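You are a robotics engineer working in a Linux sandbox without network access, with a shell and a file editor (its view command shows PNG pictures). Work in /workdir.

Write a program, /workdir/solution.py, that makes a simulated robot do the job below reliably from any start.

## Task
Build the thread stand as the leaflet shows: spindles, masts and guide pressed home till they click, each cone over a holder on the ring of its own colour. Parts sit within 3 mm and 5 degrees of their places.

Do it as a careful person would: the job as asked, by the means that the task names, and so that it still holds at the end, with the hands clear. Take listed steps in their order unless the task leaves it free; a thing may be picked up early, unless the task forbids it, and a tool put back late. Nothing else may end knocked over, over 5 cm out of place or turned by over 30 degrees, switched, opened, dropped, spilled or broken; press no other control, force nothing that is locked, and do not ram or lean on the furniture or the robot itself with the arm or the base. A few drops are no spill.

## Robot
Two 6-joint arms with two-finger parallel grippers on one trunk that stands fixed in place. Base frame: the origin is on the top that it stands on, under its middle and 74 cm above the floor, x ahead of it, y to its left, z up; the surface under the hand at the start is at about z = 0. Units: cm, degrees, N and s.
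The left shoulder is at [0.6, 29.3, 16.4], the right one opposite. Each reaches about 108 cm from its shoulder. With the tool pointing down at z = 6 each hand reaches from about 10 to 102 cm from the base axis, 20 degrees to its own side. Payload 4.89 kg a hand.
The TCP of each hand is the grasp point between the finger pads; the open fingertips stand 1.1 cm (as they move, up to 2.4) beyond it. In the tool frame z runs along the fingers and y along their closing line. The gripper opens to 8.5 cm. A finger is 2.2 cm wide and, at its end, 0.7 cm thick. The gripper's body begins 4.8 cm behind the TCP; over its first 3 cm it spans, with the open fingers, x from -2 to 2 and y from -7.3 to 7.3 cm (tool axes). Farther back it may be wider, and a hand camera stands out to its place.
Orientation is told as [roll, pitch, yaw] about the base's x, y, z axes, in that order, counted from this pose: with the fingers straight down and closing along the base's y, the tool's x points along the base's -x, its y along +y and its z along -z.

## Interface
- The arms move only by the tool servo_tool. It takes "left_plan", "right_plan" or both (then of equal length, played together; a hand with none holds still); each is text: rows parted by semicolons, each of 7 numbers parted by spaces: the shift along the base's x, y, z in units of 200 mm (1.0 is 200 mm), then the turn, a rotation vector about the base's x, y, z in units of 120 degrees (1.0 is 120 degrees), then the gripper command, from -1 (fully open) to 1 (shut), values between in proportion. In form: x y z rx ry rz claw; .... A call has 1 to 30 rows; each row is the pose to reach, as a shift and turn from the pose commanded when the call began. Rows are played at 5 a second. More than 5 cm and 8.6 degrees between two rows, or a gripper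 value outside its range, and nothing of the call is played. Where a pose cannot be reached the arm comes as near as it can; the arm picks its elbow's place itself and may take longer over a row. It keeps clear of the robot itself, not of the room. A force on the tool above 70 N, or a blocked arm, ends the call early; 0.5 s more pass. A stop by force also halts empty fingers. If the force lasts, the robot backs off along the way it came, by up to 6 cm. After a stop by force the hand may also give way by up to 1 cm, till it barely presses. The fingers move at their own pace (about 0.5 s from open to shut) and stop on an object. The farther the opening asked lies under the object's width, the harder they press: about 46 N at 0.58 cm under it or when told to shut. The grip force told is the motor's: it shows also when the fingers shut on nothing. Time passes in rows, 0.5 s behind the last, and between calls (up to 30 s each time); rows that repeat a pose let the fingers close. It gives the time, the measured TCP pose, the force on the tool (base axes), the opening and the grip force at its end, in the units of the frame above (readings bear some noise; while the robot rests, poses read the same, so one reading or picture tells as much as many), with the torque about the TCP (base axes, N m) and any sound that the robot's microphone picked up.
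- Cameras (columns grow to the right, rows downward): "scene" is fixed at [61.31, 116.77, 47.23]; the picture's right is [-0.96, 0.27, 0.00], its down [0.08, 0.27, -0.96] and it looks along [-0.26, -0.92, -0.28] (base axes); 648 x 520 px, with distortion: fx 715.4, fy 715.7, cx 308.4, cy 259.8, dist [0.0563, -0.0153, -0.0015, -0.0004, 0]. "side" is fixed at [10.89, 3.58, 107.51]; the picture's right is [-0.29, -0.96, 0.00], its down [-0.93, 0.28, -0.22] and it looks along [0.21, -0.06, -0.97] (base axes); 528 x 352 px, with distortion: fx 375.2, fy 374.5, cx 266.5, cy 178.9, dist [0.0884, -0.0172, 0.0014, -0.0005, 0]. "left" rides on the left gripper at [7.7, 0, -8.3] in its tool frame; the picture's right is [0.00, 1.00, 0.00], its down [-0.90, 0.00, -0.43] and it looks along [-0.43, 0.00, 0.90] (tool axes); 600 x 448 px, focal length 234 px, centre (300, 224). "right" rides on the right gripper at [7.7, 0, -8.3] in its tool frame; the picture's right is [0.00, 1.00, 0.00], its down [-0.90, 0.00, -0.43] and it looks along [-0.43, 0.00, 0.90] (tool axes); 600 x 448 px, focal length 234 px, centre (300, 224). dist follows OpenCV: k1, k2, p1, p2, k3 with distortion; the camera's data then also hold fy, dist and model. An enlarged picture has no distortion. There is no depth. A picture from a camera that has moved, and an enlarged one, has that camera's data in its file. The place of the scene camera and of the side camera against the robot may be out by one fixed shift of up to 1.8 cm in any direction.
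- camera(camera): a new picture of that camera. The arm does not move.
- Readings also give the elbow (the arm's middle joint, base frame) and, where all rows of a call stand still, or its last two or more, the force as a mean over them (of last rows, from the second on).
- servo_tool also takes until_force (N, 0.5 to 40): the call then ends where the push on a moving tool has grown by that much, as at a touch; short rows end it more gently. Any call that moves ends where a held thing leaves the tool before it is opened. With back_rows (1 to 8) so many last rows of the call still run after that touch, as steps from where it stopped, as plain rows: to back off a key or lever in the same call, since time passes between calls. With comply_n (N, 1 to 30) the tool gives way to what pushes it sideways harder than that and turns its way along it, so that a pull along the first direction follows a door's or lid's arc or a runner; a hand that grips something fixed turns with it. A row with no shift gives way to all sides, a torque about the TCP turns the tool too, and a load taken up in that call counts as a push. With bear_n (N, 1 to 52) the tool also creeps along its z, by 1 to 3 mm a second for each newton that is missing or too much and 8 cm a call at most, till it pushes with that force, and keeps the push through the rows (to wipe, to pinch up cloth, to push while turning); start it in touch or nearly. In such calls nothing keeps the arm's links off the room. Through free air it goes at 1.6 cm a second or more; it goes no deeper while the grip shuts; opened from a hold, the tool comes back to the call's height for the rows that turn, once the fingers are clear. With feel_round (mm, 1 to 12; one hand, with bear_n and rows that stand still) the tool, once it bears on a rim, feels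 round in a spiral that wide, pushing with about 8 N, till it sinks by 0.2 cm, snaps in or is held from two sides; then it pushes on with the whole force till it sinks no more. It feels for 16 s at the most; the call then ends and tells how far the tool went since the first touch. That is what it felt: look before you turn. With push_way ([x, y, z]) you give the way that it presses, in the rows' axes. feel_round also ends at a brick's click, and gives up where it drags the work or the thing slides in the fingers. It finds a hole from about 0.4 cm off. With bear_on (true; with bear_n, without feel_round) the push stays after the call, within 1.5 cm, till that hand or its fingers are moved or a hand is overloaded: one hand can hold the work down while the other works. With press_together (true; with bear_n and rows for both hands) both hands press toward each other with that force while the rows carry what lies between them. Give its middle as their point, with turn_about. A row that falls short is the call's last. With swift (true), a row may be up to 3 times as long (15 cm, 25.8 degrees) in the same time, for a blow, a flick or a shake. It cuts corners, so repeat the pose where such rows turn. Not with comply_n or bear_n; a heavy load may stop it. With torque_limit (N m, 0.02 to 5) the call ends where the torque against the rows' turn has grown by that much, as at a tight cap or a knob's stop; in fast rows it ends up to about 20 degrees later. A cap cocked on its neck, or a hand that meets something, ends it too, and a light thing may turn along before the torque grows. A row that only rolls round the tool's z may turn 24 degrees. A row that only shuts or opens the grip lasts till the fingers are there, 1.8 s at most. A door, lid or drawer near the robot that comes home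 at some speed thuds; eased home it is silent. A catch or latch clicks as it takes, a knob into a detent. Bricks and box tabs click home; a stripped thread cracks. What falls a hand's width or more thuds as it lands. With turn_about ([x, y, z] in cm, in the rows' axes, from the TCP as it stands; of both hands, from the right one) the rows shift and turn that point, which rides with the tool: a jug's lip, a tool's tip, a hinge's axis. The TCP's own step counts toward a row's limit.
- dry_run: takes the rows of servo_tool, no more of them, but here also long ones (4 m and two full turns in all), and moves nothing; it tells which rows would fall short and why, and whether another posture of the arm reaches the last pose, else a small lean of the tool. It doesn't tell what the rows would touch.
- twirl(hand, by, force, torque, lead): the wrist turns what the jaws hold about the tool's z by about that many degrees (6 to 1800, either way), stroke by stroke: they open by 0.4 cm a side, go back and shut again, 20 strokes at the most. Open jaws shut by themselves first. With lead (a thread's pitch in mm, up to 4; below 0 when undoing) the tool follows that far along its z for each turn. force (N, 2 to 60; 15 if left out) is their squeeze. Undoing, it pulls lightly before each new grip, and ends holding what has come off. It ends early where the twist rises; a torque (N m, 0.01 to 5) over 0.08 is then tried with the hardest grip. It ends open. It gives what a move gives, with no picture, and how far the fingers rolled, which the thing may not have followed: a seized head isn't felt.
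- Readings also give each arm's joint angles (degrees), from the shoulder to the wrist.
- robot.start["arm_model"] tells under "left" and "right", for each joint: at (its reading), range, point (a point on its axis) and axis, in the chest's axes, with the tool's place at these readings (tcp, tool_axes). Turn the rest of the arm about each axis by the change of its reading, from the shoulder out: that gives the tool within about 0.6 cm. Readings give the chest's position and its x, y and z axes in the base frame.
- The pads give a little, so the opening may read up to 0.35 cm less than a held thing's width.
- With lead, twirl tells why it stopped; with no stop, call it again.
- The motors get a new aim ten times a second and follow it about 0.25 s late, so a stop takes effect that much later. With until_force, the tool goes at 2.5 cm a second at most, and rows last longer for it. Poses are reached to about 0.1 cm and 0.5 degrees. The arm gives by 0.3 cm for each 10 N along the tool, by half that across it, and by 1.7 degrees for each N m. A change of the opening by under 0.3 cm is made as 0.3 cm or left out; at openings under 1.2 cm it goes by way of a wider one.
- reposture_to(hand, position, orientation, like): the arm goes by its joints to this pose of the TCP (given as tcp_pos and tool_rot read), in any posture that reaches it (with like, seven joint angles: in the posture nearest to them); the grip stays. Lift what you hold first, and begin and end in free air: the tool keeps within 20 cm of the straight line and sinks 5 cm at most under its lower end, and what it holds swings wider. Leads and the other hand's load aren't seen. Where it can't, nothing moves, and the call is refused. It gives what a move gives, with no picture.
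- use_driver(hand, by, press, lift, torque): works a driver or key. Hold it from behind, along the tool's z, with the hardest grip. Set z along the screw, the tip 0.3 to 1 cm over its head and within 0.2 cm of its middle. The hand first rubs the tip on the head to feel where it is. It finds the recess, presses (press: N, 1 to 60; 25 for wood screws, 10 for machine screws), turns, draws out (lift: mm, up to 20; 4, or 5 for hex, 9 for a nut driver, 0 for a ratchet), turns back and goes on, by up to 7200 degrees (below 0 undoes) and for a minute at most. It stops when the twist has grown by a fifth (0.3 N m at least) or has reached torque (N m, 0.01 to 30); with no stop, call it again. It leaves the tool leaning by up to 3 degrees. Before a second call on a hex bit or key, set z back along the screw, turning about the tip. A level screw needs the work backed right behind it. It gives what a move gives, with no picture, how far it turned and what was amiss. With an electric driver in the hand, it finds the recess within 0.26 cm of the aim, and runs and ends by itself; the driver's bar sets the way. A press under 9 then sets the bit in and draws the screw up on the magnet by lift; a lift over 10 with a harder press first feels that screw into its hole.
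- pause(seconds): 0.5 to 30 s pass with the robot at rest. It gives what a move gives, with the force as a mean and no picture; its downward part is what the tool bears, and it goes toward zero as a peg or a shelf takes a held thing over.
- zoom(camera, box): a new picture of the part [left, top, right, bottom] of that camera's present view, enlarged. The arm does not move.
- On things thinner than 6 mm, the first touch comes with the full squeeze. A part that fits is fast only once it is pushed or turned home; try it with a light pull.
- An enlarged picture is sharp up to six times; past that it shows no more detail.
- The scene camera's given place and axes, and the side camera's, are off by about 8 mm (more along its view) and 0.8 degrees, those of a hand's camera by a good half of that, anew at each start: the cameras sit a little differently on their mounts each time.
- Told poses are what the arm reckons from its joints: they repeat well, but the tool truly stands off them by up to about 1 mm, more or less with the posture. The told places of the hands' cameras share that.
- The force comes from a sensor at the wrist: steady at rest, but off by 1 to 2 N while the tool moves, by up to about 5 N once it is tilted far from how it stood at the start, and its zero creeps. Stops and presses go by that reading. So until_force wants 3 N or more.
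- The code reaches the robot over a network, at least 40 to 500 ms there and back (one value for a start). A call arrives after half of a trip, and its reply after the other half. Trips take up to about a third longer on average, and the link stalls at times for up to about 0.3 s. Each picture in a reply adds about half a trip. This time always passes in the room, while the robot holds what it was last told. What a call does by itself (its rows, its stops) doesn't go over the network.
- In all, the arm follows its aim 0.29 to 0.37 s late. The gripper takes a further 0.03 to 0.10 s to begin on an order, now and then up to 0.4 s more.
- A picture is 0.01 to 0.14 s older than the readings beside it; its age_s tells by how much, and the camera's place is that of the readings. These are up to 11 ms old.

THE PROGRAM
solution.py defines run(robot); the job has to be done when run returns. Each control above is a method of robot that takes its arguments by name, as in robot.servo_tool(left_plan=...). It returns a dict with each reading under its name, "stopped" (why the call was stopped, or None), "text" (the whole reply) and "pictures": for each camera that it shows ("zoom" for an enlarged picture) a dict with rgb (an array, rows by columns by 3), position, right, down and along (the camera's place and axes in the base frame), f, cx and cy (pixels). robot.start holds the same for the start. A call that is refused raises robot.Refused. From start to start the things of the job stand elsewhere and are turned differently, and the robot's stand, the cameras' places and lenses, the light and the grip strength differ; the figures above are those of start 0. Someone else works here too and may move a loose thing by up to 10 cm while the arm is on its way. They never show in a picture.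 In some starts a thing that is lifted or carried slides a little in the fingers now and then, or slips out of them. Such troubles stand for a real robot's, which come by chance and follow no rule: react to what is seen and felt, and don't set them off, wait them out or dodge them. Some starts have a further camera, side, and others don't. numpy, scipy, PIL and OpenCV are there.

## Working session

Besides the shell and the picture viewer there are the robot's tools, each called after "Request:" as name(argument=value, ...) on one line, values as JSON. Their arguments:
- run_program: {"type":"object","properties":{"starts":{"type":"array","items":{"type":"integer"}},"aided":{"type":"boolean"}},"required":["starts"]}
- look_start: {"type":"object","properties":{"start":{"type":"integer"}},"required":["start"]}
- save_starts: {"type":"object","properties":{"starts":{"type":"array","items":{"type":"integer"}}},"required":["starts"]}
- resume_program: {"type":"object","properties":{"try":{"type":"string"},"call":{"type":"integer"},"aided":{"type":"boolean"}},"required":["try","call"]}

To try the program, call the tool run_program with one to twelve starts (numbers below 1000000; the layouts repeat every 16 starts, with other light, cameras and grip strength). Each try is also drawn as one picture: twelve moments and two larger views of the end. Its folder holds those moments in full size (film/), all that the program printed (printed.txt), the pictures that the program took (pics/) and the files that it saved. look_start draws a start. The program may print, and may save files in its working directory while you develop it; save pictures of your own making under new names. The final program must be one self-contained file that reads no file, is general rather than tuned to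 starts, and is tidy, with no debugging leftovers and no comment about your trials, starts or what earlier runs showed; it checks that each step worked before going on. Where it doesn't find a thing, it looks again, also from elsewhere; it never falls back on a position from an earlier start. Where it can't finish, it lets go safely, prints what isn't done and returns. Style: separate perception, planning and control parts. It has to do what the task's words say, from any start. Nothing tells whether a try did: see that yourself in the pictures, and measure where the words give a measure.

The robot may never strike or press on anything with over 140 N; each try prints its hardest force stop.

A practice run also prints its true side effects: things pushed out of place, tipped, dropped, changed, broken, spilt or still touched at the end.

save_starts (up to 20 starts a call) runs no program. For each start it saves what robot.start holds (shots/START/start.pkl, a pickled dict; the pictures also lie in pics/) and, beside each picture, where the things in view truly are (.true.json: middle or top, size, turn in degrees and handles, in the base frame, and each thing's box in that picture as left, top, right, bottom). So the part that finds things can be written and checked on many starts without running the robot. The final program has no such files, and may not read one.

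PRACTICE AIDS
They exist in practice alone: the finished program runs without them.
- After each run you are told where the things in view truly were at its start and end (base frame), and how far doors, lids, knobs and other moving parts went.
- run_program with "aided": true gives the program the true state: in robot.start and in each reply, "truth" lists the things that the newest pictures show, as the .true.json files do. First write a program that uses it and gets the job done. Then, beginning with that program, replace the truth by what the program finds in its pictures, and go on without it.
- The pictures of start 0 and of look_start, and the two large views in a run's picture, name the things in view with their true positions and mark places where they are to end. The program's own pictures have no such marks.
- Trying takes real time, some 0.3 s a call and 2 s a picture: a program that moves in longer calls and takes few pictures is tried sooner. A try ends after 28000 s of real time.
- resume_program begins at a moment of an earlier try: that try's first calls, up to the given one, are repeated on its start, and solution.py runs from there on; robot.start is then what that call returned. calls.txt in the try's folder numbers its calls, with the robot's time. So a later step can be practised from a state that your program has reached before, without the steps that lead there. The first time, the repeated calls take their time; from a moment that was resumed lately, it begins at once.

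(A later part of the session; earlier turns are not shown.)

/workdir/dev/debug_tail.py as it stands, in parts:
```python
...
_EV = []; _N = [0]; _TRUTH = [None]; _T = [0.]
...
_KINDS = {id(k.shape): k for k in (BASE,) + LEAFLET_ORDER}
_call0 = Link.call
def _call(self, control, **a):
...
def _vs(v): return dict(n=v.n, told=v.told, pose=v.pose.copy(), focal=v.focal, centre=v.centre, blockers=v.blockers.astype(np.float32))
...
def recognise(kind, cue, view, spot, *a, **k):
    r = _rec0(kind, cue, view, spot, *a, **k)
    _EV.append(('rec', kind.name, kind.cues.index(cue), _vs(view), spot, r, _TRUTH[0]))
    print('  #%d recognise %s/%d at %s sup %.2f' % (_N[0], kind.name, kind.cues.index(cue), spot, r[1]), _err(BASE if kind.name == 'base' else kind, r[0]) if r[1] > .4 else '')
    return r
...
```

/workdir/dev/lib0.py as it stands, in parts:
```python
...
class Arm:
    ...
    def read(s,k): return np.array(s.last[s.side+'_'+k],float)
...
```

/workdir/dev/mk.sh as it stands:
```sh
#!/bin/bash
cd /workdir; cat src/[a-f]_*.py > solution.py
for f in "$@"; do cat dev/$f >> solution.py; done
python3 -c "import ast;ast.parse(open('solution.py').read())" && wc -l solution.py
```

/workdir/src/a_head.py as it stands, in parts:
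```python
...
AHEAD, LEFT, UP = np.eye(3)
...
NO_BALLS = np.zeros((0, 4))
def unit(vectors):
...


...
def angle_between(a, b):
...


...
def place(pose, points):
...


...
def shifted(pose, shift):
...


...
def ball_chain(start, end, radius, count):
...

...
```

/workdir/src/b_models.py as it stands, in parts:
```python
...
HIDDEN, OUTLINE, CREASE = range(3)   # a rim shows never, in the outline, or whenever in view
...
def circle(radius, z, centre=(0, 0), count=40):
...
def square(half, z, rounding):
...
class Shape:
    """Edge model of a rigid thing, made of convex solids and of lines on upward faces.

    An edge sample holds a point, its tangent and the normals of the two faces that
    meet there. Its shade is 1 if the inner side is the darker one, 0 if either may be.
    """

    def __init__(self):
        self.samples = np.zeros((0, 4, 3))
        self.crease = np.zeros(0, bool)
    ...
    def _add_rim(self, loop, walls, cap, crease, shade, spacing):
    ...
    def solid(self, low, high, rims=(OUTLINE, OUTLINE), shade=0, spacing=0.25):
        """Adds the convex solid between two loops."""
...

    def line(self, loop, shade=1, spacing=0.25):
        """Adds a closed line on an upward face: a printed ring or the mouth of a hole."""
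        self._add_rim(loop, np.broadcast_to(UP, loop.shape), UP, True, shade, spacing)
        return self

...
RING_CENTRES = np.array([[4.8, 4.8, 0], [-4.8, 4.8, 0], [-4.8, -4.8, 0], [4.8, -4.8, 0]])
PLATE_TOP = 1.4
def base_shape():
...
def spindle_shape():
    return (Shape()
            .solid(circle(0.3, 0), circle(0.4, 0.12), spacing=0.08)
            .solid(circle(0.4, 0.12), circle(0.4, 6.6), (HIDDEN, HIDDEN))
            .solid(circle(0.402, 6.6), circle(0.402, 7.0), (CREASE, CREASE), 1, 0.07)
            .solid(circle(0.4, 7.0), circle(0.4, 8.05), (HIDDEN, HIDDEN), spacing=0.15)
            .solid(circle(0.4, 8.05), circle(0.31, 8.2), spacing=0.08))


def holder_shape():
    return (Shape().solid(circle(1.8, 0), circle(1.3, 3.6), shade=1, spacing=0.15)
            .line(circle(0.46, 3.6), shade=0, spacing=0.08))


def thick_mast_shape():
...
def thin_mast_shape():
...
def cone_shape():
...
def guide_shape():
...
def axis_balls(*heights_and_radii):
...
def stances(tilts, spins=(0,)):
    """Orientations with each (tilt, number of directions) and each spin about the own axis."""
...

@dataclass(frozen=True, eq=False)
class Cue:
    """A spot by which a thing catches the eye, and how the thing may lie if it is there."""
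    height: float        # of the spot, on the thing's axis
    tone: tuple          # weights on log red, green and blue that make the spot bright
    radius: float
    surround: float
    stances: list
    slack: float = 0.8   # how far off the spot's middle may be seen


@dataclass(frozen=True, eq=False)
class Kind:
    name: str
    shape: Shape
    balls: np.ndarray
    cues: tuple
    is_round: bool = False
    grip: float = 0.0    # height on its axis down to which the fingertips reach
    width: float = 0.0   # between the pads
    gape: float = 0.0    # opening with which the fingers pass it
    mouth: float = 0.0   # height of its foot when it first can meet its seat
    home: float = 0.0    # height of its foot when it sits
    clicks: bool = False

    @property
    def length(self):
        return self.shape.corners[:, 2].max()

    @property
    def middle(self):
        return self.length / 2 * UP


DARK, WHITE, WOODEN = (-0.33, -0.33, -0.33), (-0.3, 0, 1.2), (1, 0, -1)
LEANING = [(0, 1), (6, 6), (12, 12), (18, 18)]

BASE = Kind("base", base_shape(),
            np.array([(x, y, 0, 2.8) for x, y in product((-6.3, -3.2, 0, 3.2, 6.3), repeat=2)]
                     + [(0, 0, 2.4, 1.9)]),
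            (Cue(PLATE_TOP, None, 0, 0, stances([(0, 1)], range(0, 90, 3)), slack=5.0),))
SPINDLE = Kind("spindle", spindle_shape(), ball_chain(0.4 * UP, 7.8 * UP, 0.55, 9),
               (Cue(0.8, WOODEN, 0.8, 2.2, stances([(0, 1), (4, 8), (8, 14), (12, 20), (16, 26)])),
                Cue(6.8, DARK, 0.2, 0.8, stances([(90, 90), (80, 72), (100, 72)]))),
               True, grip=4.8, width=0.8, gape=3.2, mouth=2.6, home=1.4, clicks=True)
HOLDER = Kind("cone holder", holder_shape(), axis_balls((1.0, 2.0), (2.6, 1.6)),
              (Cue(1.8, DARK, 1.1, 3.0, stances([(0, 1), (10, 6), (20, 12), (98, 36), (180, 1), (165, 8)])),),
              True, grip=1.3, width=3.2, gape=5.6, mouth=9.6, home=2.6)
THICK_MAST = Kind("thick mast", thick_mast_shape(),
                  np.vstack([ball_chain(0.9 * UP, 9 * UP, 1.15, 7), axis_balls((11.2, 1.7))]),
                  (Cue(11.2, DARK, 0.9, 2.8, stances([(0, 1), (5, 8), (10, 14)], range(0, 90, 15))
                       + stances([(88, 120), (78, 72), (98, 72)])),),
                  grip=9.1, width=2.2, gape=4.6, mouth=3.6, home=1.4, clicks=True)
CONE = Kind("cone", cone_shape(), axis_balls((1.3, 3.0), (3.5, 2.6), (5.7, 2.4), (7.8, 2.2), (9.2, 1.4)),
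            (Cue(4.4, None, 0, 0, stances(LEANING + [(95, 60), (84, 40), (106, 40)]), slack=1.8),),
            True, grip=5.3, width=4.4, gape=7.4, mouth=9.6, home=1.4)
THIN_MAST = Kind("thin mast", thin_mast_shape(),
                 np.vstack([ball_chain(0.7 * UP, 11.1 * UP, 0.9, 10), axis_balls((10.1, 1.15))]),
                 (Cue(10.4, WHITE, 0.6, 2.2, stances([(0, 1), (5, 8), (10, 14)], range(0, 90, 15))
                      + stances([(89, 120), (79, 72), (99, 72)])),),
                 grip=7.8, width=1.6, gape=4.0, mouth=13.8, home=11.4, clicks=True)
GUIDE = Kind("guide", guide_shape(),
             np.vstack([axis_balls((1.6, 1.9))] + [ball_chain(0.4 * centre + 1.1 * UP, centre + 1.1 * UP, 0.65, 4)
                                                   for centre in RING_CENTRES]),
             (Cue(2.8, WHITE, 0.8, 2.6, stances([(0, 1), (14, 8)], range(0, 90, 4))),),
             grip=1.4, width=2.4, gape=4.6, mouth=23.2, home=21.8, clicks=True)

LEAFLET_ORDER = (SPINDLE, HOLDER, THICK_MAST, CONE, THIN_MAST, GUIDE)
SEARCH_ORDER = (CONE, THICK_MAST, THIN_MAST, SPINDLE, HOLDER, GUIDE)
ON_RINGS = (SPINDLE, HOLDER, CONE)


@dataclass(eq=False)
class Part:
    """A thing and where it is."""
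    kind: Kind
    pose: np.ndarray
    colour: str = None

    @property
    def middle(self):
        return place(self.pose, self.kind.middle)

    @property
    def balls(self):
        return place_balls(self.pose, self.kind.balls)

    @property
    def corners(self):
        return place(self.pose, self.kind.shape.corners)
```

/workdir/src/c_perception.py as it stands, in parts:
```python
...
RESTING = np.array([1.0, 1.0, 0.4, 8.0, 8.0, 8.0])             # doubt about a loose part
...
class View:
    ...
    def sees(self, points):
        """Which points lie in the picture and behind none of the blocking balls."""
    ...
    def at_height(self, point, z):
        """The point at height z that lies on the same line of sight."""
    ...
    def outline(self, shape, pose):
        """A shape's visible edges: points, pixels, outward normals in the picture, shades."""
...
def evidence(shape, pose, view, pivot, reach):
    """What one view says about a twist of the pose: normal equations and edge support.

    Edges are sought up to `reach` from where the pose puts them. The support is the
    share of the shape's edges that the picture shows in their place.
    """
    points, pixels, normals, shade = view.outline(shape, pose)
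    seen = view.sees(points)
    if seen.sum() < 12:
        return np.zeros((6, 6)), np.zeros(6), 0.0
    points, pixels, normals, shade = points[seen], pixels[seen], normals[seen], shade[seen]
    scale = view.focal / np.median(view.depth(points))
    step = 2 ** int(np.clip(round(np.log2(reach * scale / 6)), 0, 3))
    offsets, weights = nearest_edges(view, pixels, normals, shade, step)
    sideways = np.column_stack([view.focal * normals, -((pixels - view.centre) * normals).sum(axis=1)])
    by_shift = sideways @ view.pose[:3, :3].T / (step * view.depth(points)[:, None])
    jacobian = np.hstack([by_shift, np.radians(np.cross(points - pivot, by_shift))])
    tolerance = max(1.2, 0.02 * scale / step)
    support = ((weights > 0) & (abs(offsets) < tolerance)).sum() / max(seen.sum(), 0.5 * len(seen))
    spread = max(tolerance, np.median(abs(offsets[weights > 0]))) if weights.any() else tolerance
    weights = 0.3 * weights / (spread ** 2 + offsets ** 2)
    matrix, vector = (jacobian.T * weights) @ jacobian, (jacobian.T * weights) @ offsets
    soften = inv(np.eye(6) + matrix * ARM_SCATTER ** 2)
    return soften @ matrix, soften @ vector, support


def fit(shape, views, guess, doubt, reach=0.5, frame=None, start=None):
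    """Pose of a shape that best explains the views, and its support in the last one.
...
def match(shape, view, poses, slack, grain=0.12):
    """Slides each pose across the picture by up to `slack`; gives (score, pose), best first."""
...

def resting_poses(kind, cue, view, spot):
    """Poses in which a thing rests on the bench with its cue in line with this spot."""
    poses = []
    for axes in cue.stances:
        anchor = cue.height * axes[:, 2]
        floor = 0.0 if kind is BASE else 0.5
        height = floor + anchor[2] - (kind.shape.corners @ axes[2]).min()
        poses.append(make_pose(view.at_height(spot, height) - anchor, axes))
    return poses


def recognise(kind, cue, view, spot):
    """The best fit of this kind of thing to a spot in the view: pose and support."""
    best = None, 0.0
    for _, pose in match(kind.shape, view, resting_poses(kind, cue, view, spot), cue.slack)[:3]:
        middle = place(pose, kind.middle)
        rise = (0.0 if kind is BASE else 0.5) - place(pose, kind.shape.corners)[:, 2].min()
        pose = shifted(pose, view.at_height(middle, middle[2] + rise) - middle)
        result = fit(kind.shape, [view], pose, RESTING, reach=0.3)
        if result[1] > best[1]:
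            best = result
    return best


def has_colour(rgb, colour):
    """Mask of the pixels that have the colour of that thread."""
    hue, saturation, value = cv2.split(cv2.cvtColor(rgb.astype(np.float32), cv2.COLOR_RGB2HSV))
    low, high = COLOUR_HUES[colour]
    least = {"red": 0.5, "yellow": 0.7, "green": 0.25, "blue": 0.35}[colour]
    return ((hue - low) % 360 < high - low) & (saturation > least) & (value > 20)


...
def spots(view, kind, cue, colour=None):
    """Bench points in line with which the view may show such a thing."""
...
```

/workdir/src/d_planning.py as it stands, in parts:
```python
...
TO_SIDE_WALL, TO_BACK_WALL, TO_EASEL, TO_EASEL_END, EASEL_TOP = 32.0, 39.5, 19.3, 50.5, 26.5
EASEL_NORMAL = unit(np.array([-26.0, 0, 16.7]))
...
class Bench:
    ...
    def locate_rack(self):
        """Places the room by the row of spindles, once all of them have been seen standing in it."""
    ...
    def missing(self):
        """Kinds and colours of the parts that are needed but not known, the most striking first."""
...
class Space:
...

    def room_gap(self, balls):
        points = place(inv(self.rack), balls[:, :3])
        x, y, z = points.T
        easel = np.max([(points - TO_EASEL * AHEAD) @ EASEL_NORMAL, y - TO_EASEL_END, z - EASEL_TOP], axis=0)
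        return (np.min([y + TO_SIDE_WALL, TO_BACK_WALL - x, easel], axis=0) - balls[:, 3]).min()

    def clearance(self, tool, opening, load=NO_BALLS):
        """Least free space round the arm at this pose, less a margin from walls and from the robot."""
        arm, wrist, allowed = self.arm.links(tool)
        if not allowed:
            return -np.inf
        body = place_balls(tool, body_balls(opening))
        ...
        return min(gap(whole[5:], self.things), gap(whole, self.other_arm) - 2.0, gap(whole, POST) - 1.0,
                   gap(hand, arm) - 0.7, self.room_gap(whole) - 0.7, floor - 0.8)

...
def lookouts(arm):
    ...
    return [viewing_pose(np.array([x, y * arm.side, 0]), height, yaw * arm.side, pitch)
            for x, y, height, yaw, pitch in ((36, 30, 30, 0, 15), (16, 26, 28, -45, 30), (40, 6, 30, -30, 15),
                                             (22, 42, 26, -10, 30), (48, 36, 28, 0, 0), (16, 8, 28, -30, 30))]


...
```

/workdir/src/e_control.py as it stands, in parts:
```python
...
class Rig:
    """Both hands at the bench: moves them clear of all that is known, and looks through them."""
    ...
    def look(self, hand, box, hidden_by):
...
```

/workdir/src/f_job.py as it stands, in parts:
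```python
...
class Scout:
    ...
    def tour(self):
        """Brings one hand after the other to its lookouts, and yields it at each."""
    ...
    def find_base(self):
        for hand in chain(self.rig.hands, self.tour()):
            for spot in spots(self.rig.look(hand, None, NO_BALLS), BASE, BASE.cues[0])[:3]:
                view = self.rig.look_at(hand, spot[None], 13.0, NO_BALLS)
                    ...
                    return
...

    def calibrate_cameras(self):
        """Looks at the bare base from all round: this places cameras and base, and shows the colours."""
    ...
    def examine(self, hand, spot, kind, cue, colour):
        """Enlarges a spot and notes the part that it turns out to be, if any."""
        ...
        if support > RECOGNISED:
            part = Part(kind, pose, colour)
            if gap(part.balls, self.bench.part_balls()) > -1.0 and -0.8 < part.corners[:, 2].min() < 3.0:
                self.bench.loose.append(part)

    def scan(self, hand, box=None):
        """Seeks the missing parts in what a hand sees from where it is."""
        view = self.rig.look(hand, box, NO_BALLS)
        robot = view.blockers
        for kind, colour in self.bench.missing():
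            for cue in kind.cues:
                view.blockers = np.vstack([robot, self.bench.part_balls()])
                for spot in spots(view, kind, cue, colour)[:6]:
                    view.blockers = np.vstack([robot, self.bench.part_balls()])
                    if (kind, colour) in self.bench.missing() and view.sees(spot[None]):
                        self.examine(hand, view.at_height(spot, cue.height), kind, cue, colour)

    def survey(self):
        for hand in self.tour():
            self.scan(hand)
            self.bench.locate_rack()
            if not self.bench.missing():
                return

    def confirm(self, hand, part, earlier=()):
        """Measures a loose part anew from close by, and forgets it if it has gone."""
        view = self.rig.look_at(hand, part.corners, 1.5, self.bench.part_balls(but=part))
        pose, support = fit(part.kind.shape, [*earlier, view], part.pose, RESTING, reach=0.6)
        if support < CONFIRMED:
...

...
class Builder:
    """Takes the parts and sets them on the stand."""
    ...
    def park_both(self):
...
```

View /workdir/dev/a.png

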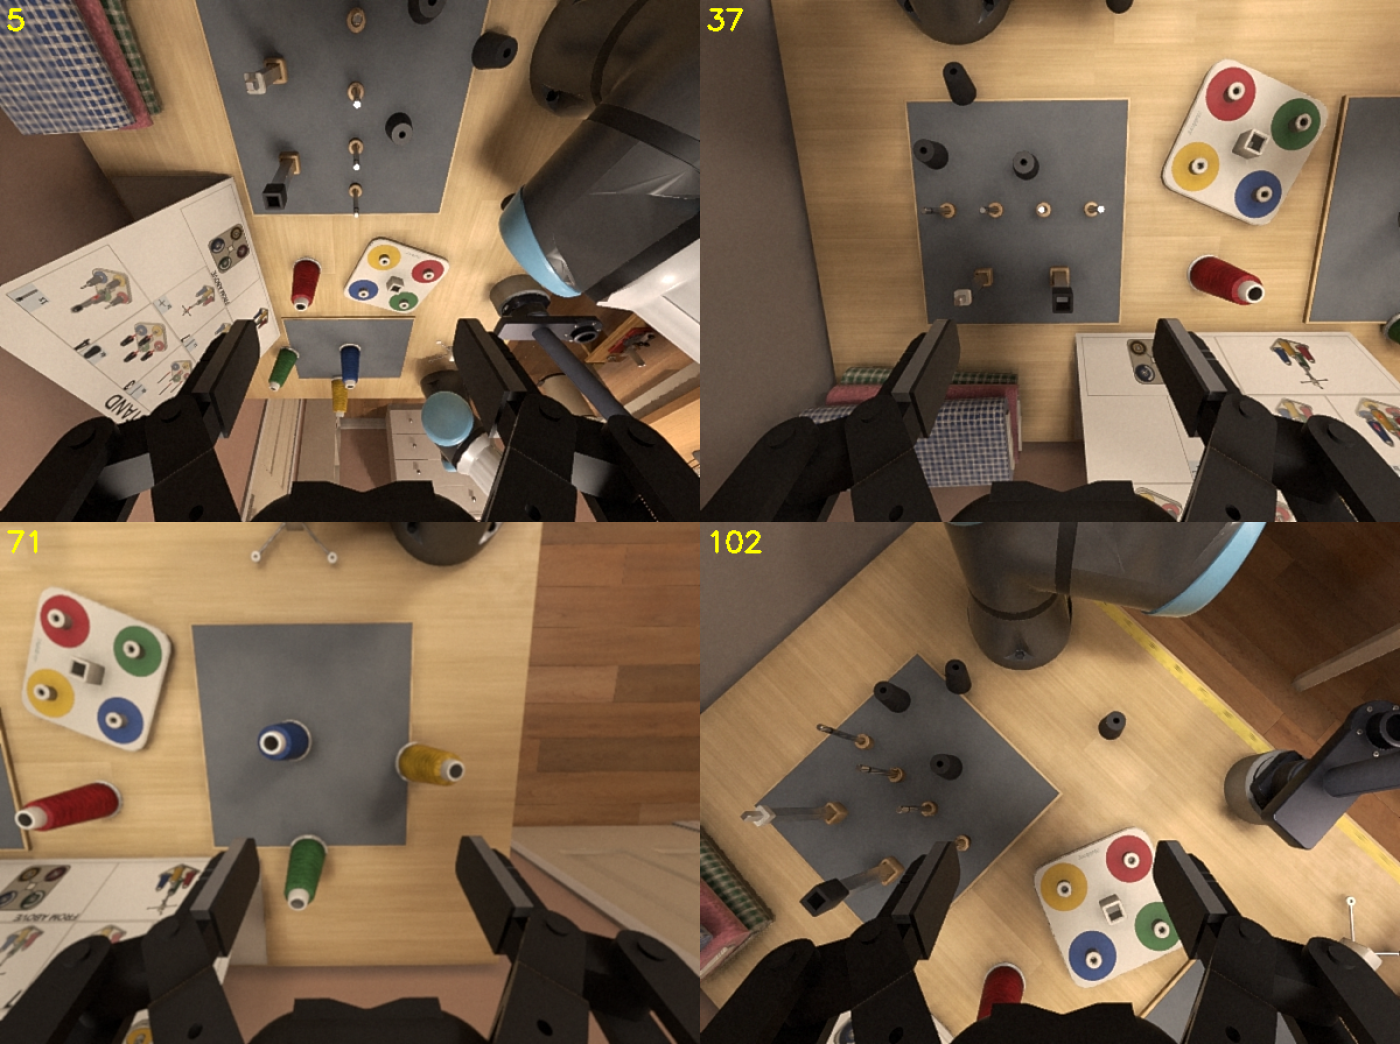

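View /workdir/dev/b.png

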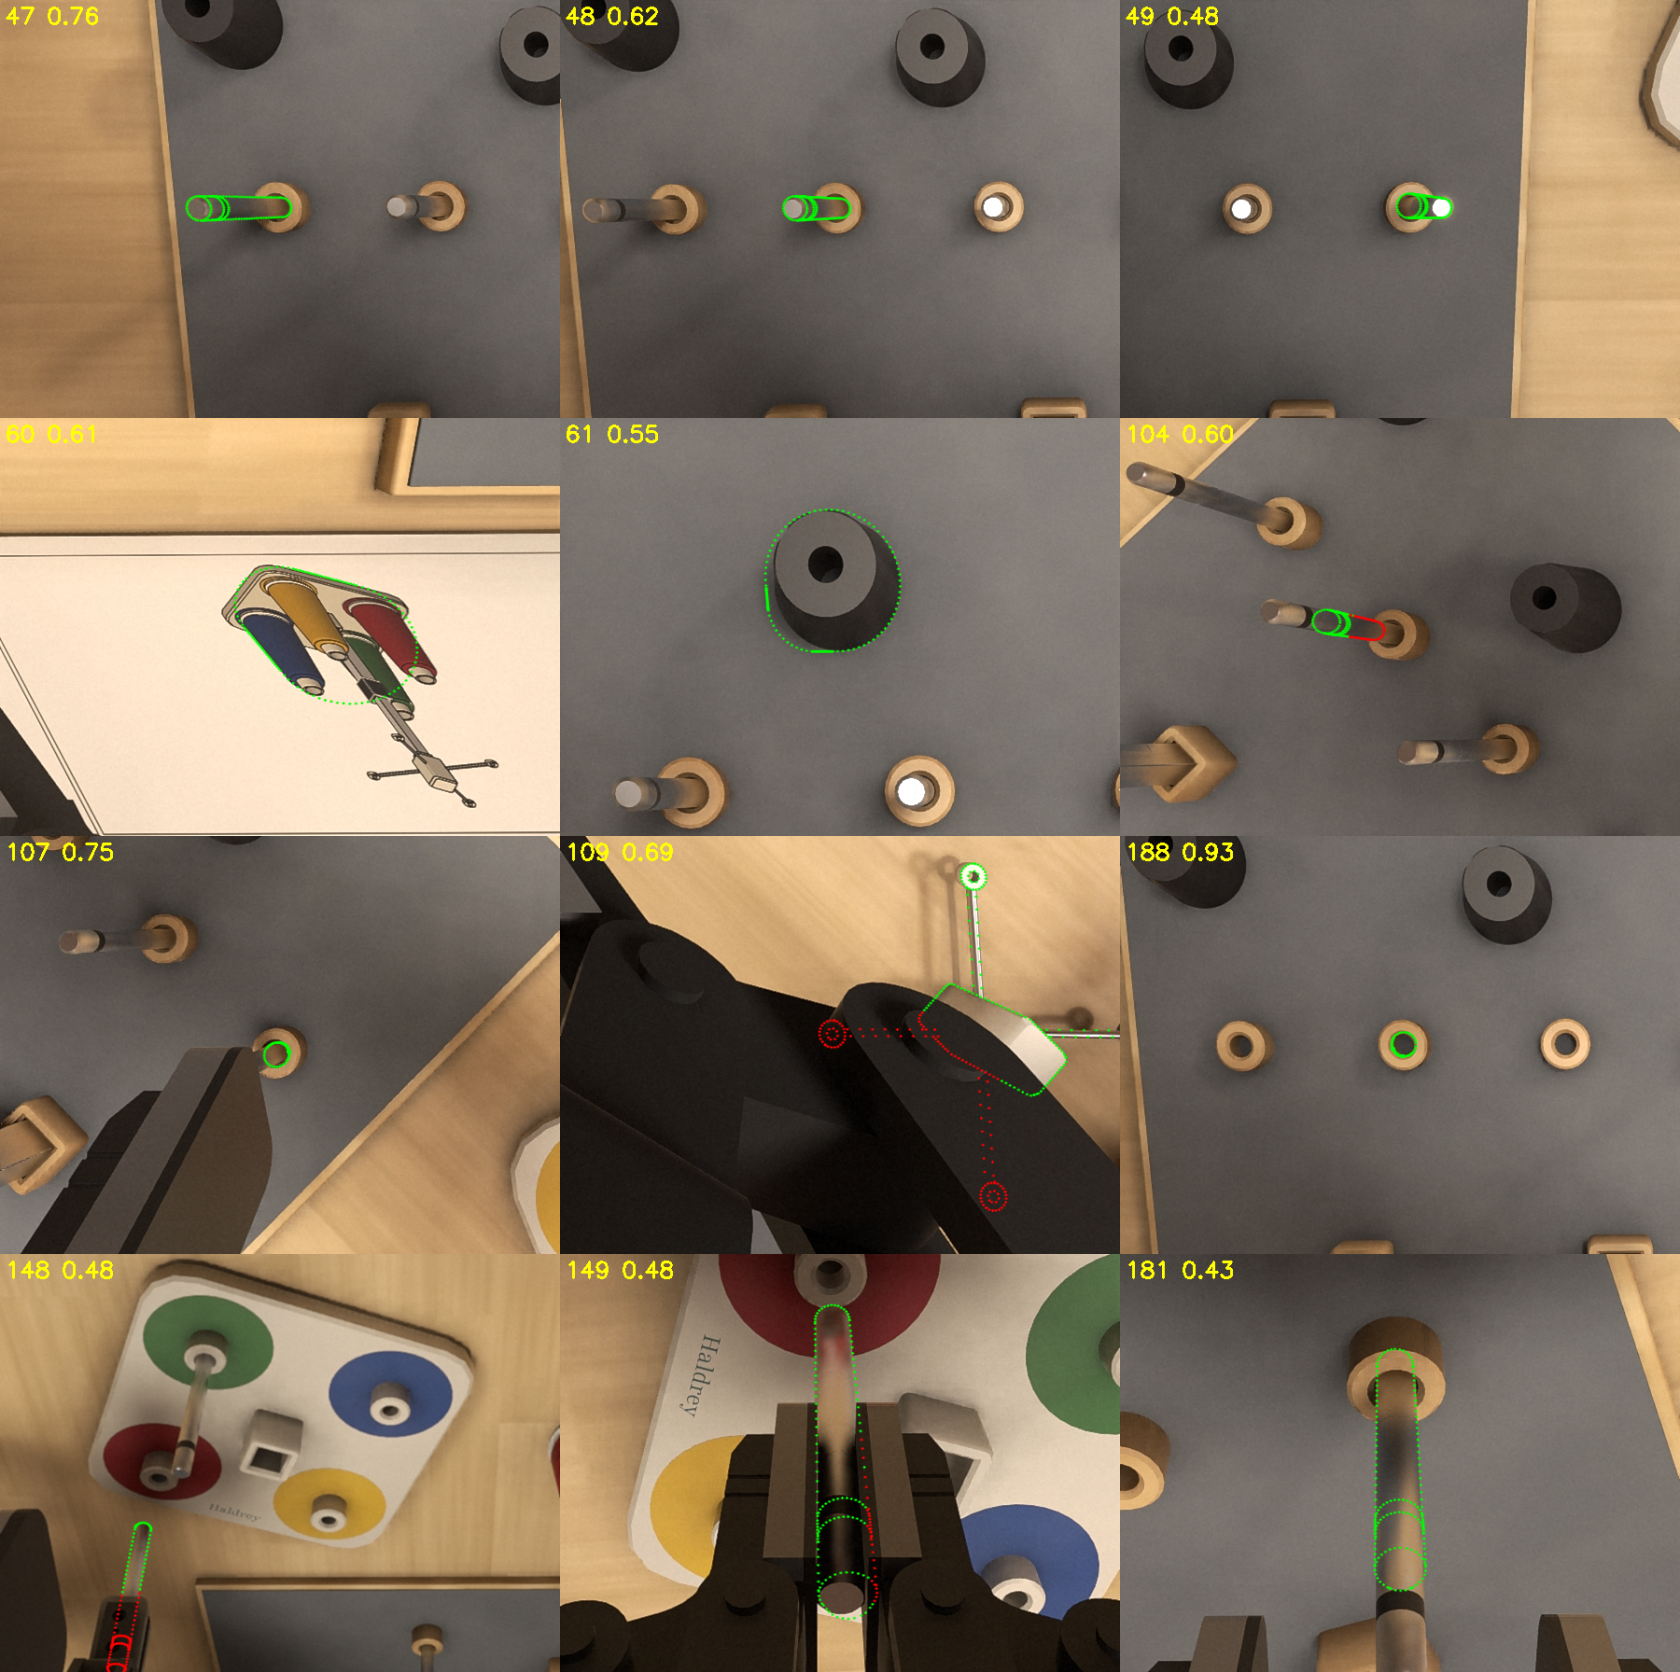

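```bash
cd /workdir && python3 - <<'EOF'
p='src/b_models.py'; s=open(p).read()
s=s.replace('''    def line(self, loop, shade=1, spacing=0.25):
        """Adds a closed line on an upward face: a printed ring or the mouth of a hole."""
        self._add_rim(loop, np.broadcast_to(UP, loop.shape), UP, True, shade, spacing)
''','''    def line(self, loop, shade=1, spacing=0.25, face=UP):
        """Adds a closed line on an end face: a printed ring or the mouth of a hole."""
        self._add_rim(loop, np.broadcast_to(face, loop.shape), face, True, shade * face[2], spacing)
''')
s=s.replace("and of lines on upward faces","and of lines on their end faces")
s=s.replace(".solid(circle(0.4, 8.05), circle(0.31, 8.2), spacing=0.08))",".solid(circle(0.4, 8.05), circle(0.31, 8.2), (HIDDEN, CREASE), spacing=0.09))")
s=s.replace('''            .line(circle(0.46, 3.6), shade=0, spacing=0.08))''','''            .line(circle(1.3, 3.6), shade=0, spacing=0.4)
            .line(circle(0.46, 3.6), shade=0, spacing=0.08)
            .line(circle(0.6, 0), shade=0, spacing=0.1, face=-UP))''')
a=s.index("@dataclass(frozen=True, eq=False)\nclass Cue"); b=s.index("@dataclass(frozen=True, eq=False)\nclass Kind")
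s=s[:a]+'''@dataclass(frozen=True, eq=False)
class Cue:
    """A spot by which a thing catches the eye, and how the thing may rest if it is there."""
    height: float          # of the spot, on the thing's axis
    stances: list
    slack: float           # how far off the spot's middle may be seen
    tone: tuple = None     # weights on log red, green and blue that make the spot bright
    radius: float = 0.0
    surround: float = 0.0
    in_cup: Shape = None   # its look together with the cup that it stands in


'''+s[b:]
s=s.replace("    cues: tuple\n","    standing: Cue\n    fallen: Cue = None\n")
a=s.index("DARK, WHITE, WOODEN"); b=s.index("LEAFLET_ORDER =")
s=s[:a]+'''DARK, WHITE, WOODEN = (-0.33, -0.33, -0.33), (-0.3, 0, 1.2), (1, 0, -1)
IN_CUP = [(0, 1), (4, 8), (8, 14), (12, 20)]

BASE = Kind(
    "base", base_shape(),
    np.array([(x, y, 0, 2.8) for x, y in product((-6.3, -3.2, 0, 3.2, 6.3), repeat=2)] + [(0, 0, 2.4, 1.9)]),
    Cue(PLATE_TOP, stances([(0, 1)], range(0, 90, 3)), 5.0))
SPINDLE = Kind(
    "spindle", spindle_shape(), ball_chain(0.4 * UP, 7.8 * UP, 0.55, 12),
    Cue(0.8, stances(IN_CUP + [(16, 26)]), 0.5, WOODEN, 0.8, 2.2,
        spindle_shape().solid(circle(1.0, 0), circle(1.0, 1.2), spacing=0.3)),
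    Cue(6.8, stances([(90, 90), (80, 72), (100, 72)]), 0.8, DARK, 0.2, 0.8),
    is_round=True, grip=4.8, width=0.8, gape=3.2, mouth=2.6, home=1.4, clicks=True)
HOLDER = Kind(
    "cone holder", holder_shape(), axis_balls((1.0, 2.0), (2.6, 1.6)),
    Cue(1.8, stances([(0, 1), (10, 6), (20, 12)]), 1.6, DARK, 1.3, 3.2),
    Cue(1.8, stances([(98, 36), (80, 24), (115, 24), (180, 1), (165, 8)]), 1.6, DARK, 1.3, 3.2),
    is_round=True, grip=1.3, width=3.2, gape=5.6, mouth=9.6, home=2.6)
THICK_MAST = Kind(
    "thick mast", thick_mast_shape(), np.vstack([ball_chain(0.9 * UP, 9 * UP, 1.15, 7), axis_balls((11.2, 1.7))]),
    Cue(11.2, stances(IN_CUP, range(0, 90, 18)), 1.2, DARK, 1.2, 3.4,
        thick_mast_shape().solid(square(1.36, 0, 0.3), square(1.36, 1.5, 0.3), spacing=0.4)),
    Cue(11.2, stances([(88, 120), (78, 72), (98, 72)]), 1.2, DARK, 0.9, 2.6),
    grip=9.1, width=2.2, gape=4.6, mouth=3.6, home=1.4, clicks=True)
CONE = Kind(
    "cone", cone_shape(), axis_balls((1.3, 3.0), (3.5, 2.6), (5.7, 2.4), (7.8, 2.2), (9.2, 1.4)),
    Cue(4.4, stances([(0, 1), (6, 6), (12, 12), (18, 18)]), 1.8),
    Cue(4.4, stances([(95, 60), (84, 40), (106, 40)]), 1.8),
    is_round=True, grip=5.3, width=4.4, gape=7.4, mouth=9.6, home=1.4)
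THIN_MAST = Kind(
    "thin mast", thin_mast_shape(), np.vstack([ball_chain(0.7 * UP, 11.1 * UP, 0.9, 10), axis_balls((10.1, 1.15))]),
    Cue(10.4, stances(IN_CUP, range(0, 90, 18)), 1.0, WHITE, 0.9, 2.6,
        thin_mast_shape().solid(square(1.16, 0, 0.3), square(1.16, 1.5, 0.3), spacing=0.4)),
    Cue(10.1, stances([(89, 120), (79, 72), (99, 72)]), 1.0, WHITE, 0.5, 1.6),
    grip=7.8, width=1.6, gape=4.0, mouth=13.8, home=11.4, clicks=True)
GUIDE = Kind(
    "guide", guide_shape(),
    np.vstack([axis_balls((1.6, 1.9))]
              + [ball_chain(0.4 * centre + 1.1 * UP, centre + 1.1 * UP, 0.65, 5) for centre in RING_CENTRES]),
    Cue(2.4, stances([(0, 1), (14, 8)], range(0, 90, 4)), 1.2, WHITE, 0.9, 2.8),
    grip=1.4, width=2.4, gape=4.6, mouth=23.2, home=21.8, clicks=True)

'''+s[b:]
s=s.replace("SEARCH_ORDER = (CONE, THICK_MAST, THIN_MAST, SPINDLE, HOLDER, GUIDE)","SEARCH_ORDER = (SPINDLE, CONE, THICK_MAST, THIN_MAST, HOLDER, GUIDE)")
s=s.replace('''    colour: str = None

    @property
    def middle''','''    colour: str = None
    in_cup: Shape = None

    @property
    def middle''')
open(p,'w').write(s)

p='src/c_perception.py'; s=open(p).read()
s=s.replace("support = ((weights > 0) & (abs(offsets) < tolerance)).sum() / max(seen.sum(), 0.5 * len(seen))","support = ((weights > 0) & (abs(offsets) < tolerance)).mean()")
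s=s.replace("share of the shape's edges that the picture shows in their place.","share of the edges in view that the picture shows in their place.")
a=s.index("def recognise("); b=s.index("def has_colour")
s=s[:a]+'''def recognise(kind, cue, view, spot):
    """The best fit of this kind of thing to a spot in the view: pose and support.

    What is partly hidden gets less support, and a rod seen end on gets none.
    """
    shape, best = cue.in_cup or kind.shape, (None, 0.0)
    for _, pose in match(shape, view, resting_poses(kind, cue, view, spot), cue.slack)[:4]:
        middle = place(pose, kind.middle)
        rise = floor_under(kind) - place(pose, kind.shape.corners)[:, 2].min()
        pose = shifted(pose, view.at_height(middle, middle[2] + rise) - middle)
        pose, support = fit(shape, [view], pose, RESTING, reach=0.3)
        support *= min(1.0, view.sees(view.outline(shape, pose)[0]).mean() / 0.8)
        end_on = cue.in_cup and angle_between(unit(view.eye - middle), pose[:3, 2]) < 12
        if support > best[1] and not end_on:
            best = pose, support
    return best


'''+s[b:]
s=s.replace('''def resting_poses(''','''def floor_under(kind):
    """Loose parts rest on the bench or on a thin mat."""
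    return 0.0 if kind.name == BASE.name else 0.5


def resting_poses(''')
s=s.replace('''        floor = 0.0 if kind is BASE else 0.5
        height = floor + anchor''','''        height = floor_under(kind) + anchor''')
open(p,'w').write(s)

p='src/d_planning.py'; s=open(p).read()
a=s.index("    def room_gap("); b=s.index("    def clearance(")
s=s[:a]+s[b:]
s=s.replace("self.room_gap(whole) - 0.7","room_gaps(self.rack, whole).min() - 0.7")
s=s.replace('''@dataclass
class Space:''','''def room_gaps(rack, balls):
    """Free space between each ball and the walls and the leaflet's easel."""
    points = place(inv(rack), balls[:, :3])
    x, y, z = points.T
    easel = np.max([(points - TO_EASEL * AHEAD) @ EASEL_NORMAL, y - TO_EASEL_END, z - EASEL_TOP], axis=0)
    return np.min([y + TO_SIDE_WALL, TO_BACK_WALL - x, easel], axis=0) - balls[:, 3]


@dataclass
class Space:''')
s=s.replace('''((36, 30, 30, 0, 15), (16, 26, 28, -45, 30), (40, 6, 30, -30, 15),
                                             (22, 42, 26, -10, 30), (48, 36, 28, 0, 0), (16, 8, 28, -30, 30))]''','''((28, 29, 29, 0, 5), (16, 26, 28, -45, 30), (44, 14, 30, -20, 20),
                                             (22, 40, 26, -10, 30), (46, 36, 28, 0, 25), (16, 8, 28, -30, 30))]''')
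open(p,'w').write(s)

p='src/f_job.py'; s=open(p).read()
s=s.replace("BASE.cues[0]","BASE.standing")
s=s.replace("part = Part(kind, pose, colour)\n","part = Part(kind, pose, colour, cue.in_cup)\n")
a=s.index("    def scan("); b=s.index("    def confirm(")
s=s[:a]+'''    def scan(self, hand, box=None):
        """Seeks the missing parts in what a hand sees from where it is."""
        view = self.rig.look(hand, box, NO_BALLS)
        robot = view.blockers
        for kind, colour in self.bench.missing():
            cue, misses = kind.standing, 0
            for spot in spots(view, kind, cue, colour):
                spot = view.at_height(spot, cue.height + floor_under(kind))
                view.blockers = np.vstack([robot, self.bench.balls()])
                if view.sees(spot[None]) and room_gaps(self.bench.rack, np.append(spot, 0)[None]) > 0:
                    misses += not self.examine(hand, spot, kind, cue, colour)
                if misses > 2 or (kind, colour) not in self.bench.missing():
                    break
            self.bench.locate_rack()

    def survey(self):
        for hand in self.tour():
            self.scan(hand)
            if not self.bench.missing():
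                return

'''+s[b:]
s=s.replace('''                self.bench.loose.append(part)
''','''                self.bench.loose.append(part)
                return True
        return False
''')
s=s.replace("fit(part.kind.shape, [*earlier, view]","fit(part.in_cup or part.kind.shape, [*earlier, view]")
open(p,'w').write(s)
p='dev/debug_tail.py'; s=open(p).read()
s=s.replace("kind.cues.index(cue)","int(cue is not kind.standing)")
s=s.replace("_call0 =","_KINDS.update({id(k.standing.in_cup): k for k in LEAFLET_ORDER if k.standing.in_cup})\n_call0 =")
open(p,'w').write(s)
EOF
cat > dev/tail_survey.py <<'EOF'
def _build(self):
    self.park_both(); self.scout.find_base(); self.scout.calibrate_cameras()
    print([s.colour for s in self.bench.seats[:4]])
    for hand in self.scout.tour():
        print('LOOKOUT', hand.name, hand.pose[:3,3])
        self.scout.scan(hand)
        if not self.bench.missing(): _EV.append(('wide', _vs(_LAST[0]), _TRUTH[0]))
        print('MISSING', [(k.name, c) for k, c in self.bench.missing()])
    for p in self.bench.loose: print('FOUND', p.kind.name, p.colour, p.middle)
_LAST=[None]; _look0=Rig.look
def _look(self,*a): _LAST[0]=_look0(self,*a); return _LAST[0]
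Rig.look=_look
Builder.build = _build
EOF
dev/mk.sh debug_tail.py tail_survey.py; python3 -c "import solution"
```

```text
1569 solution.py
```

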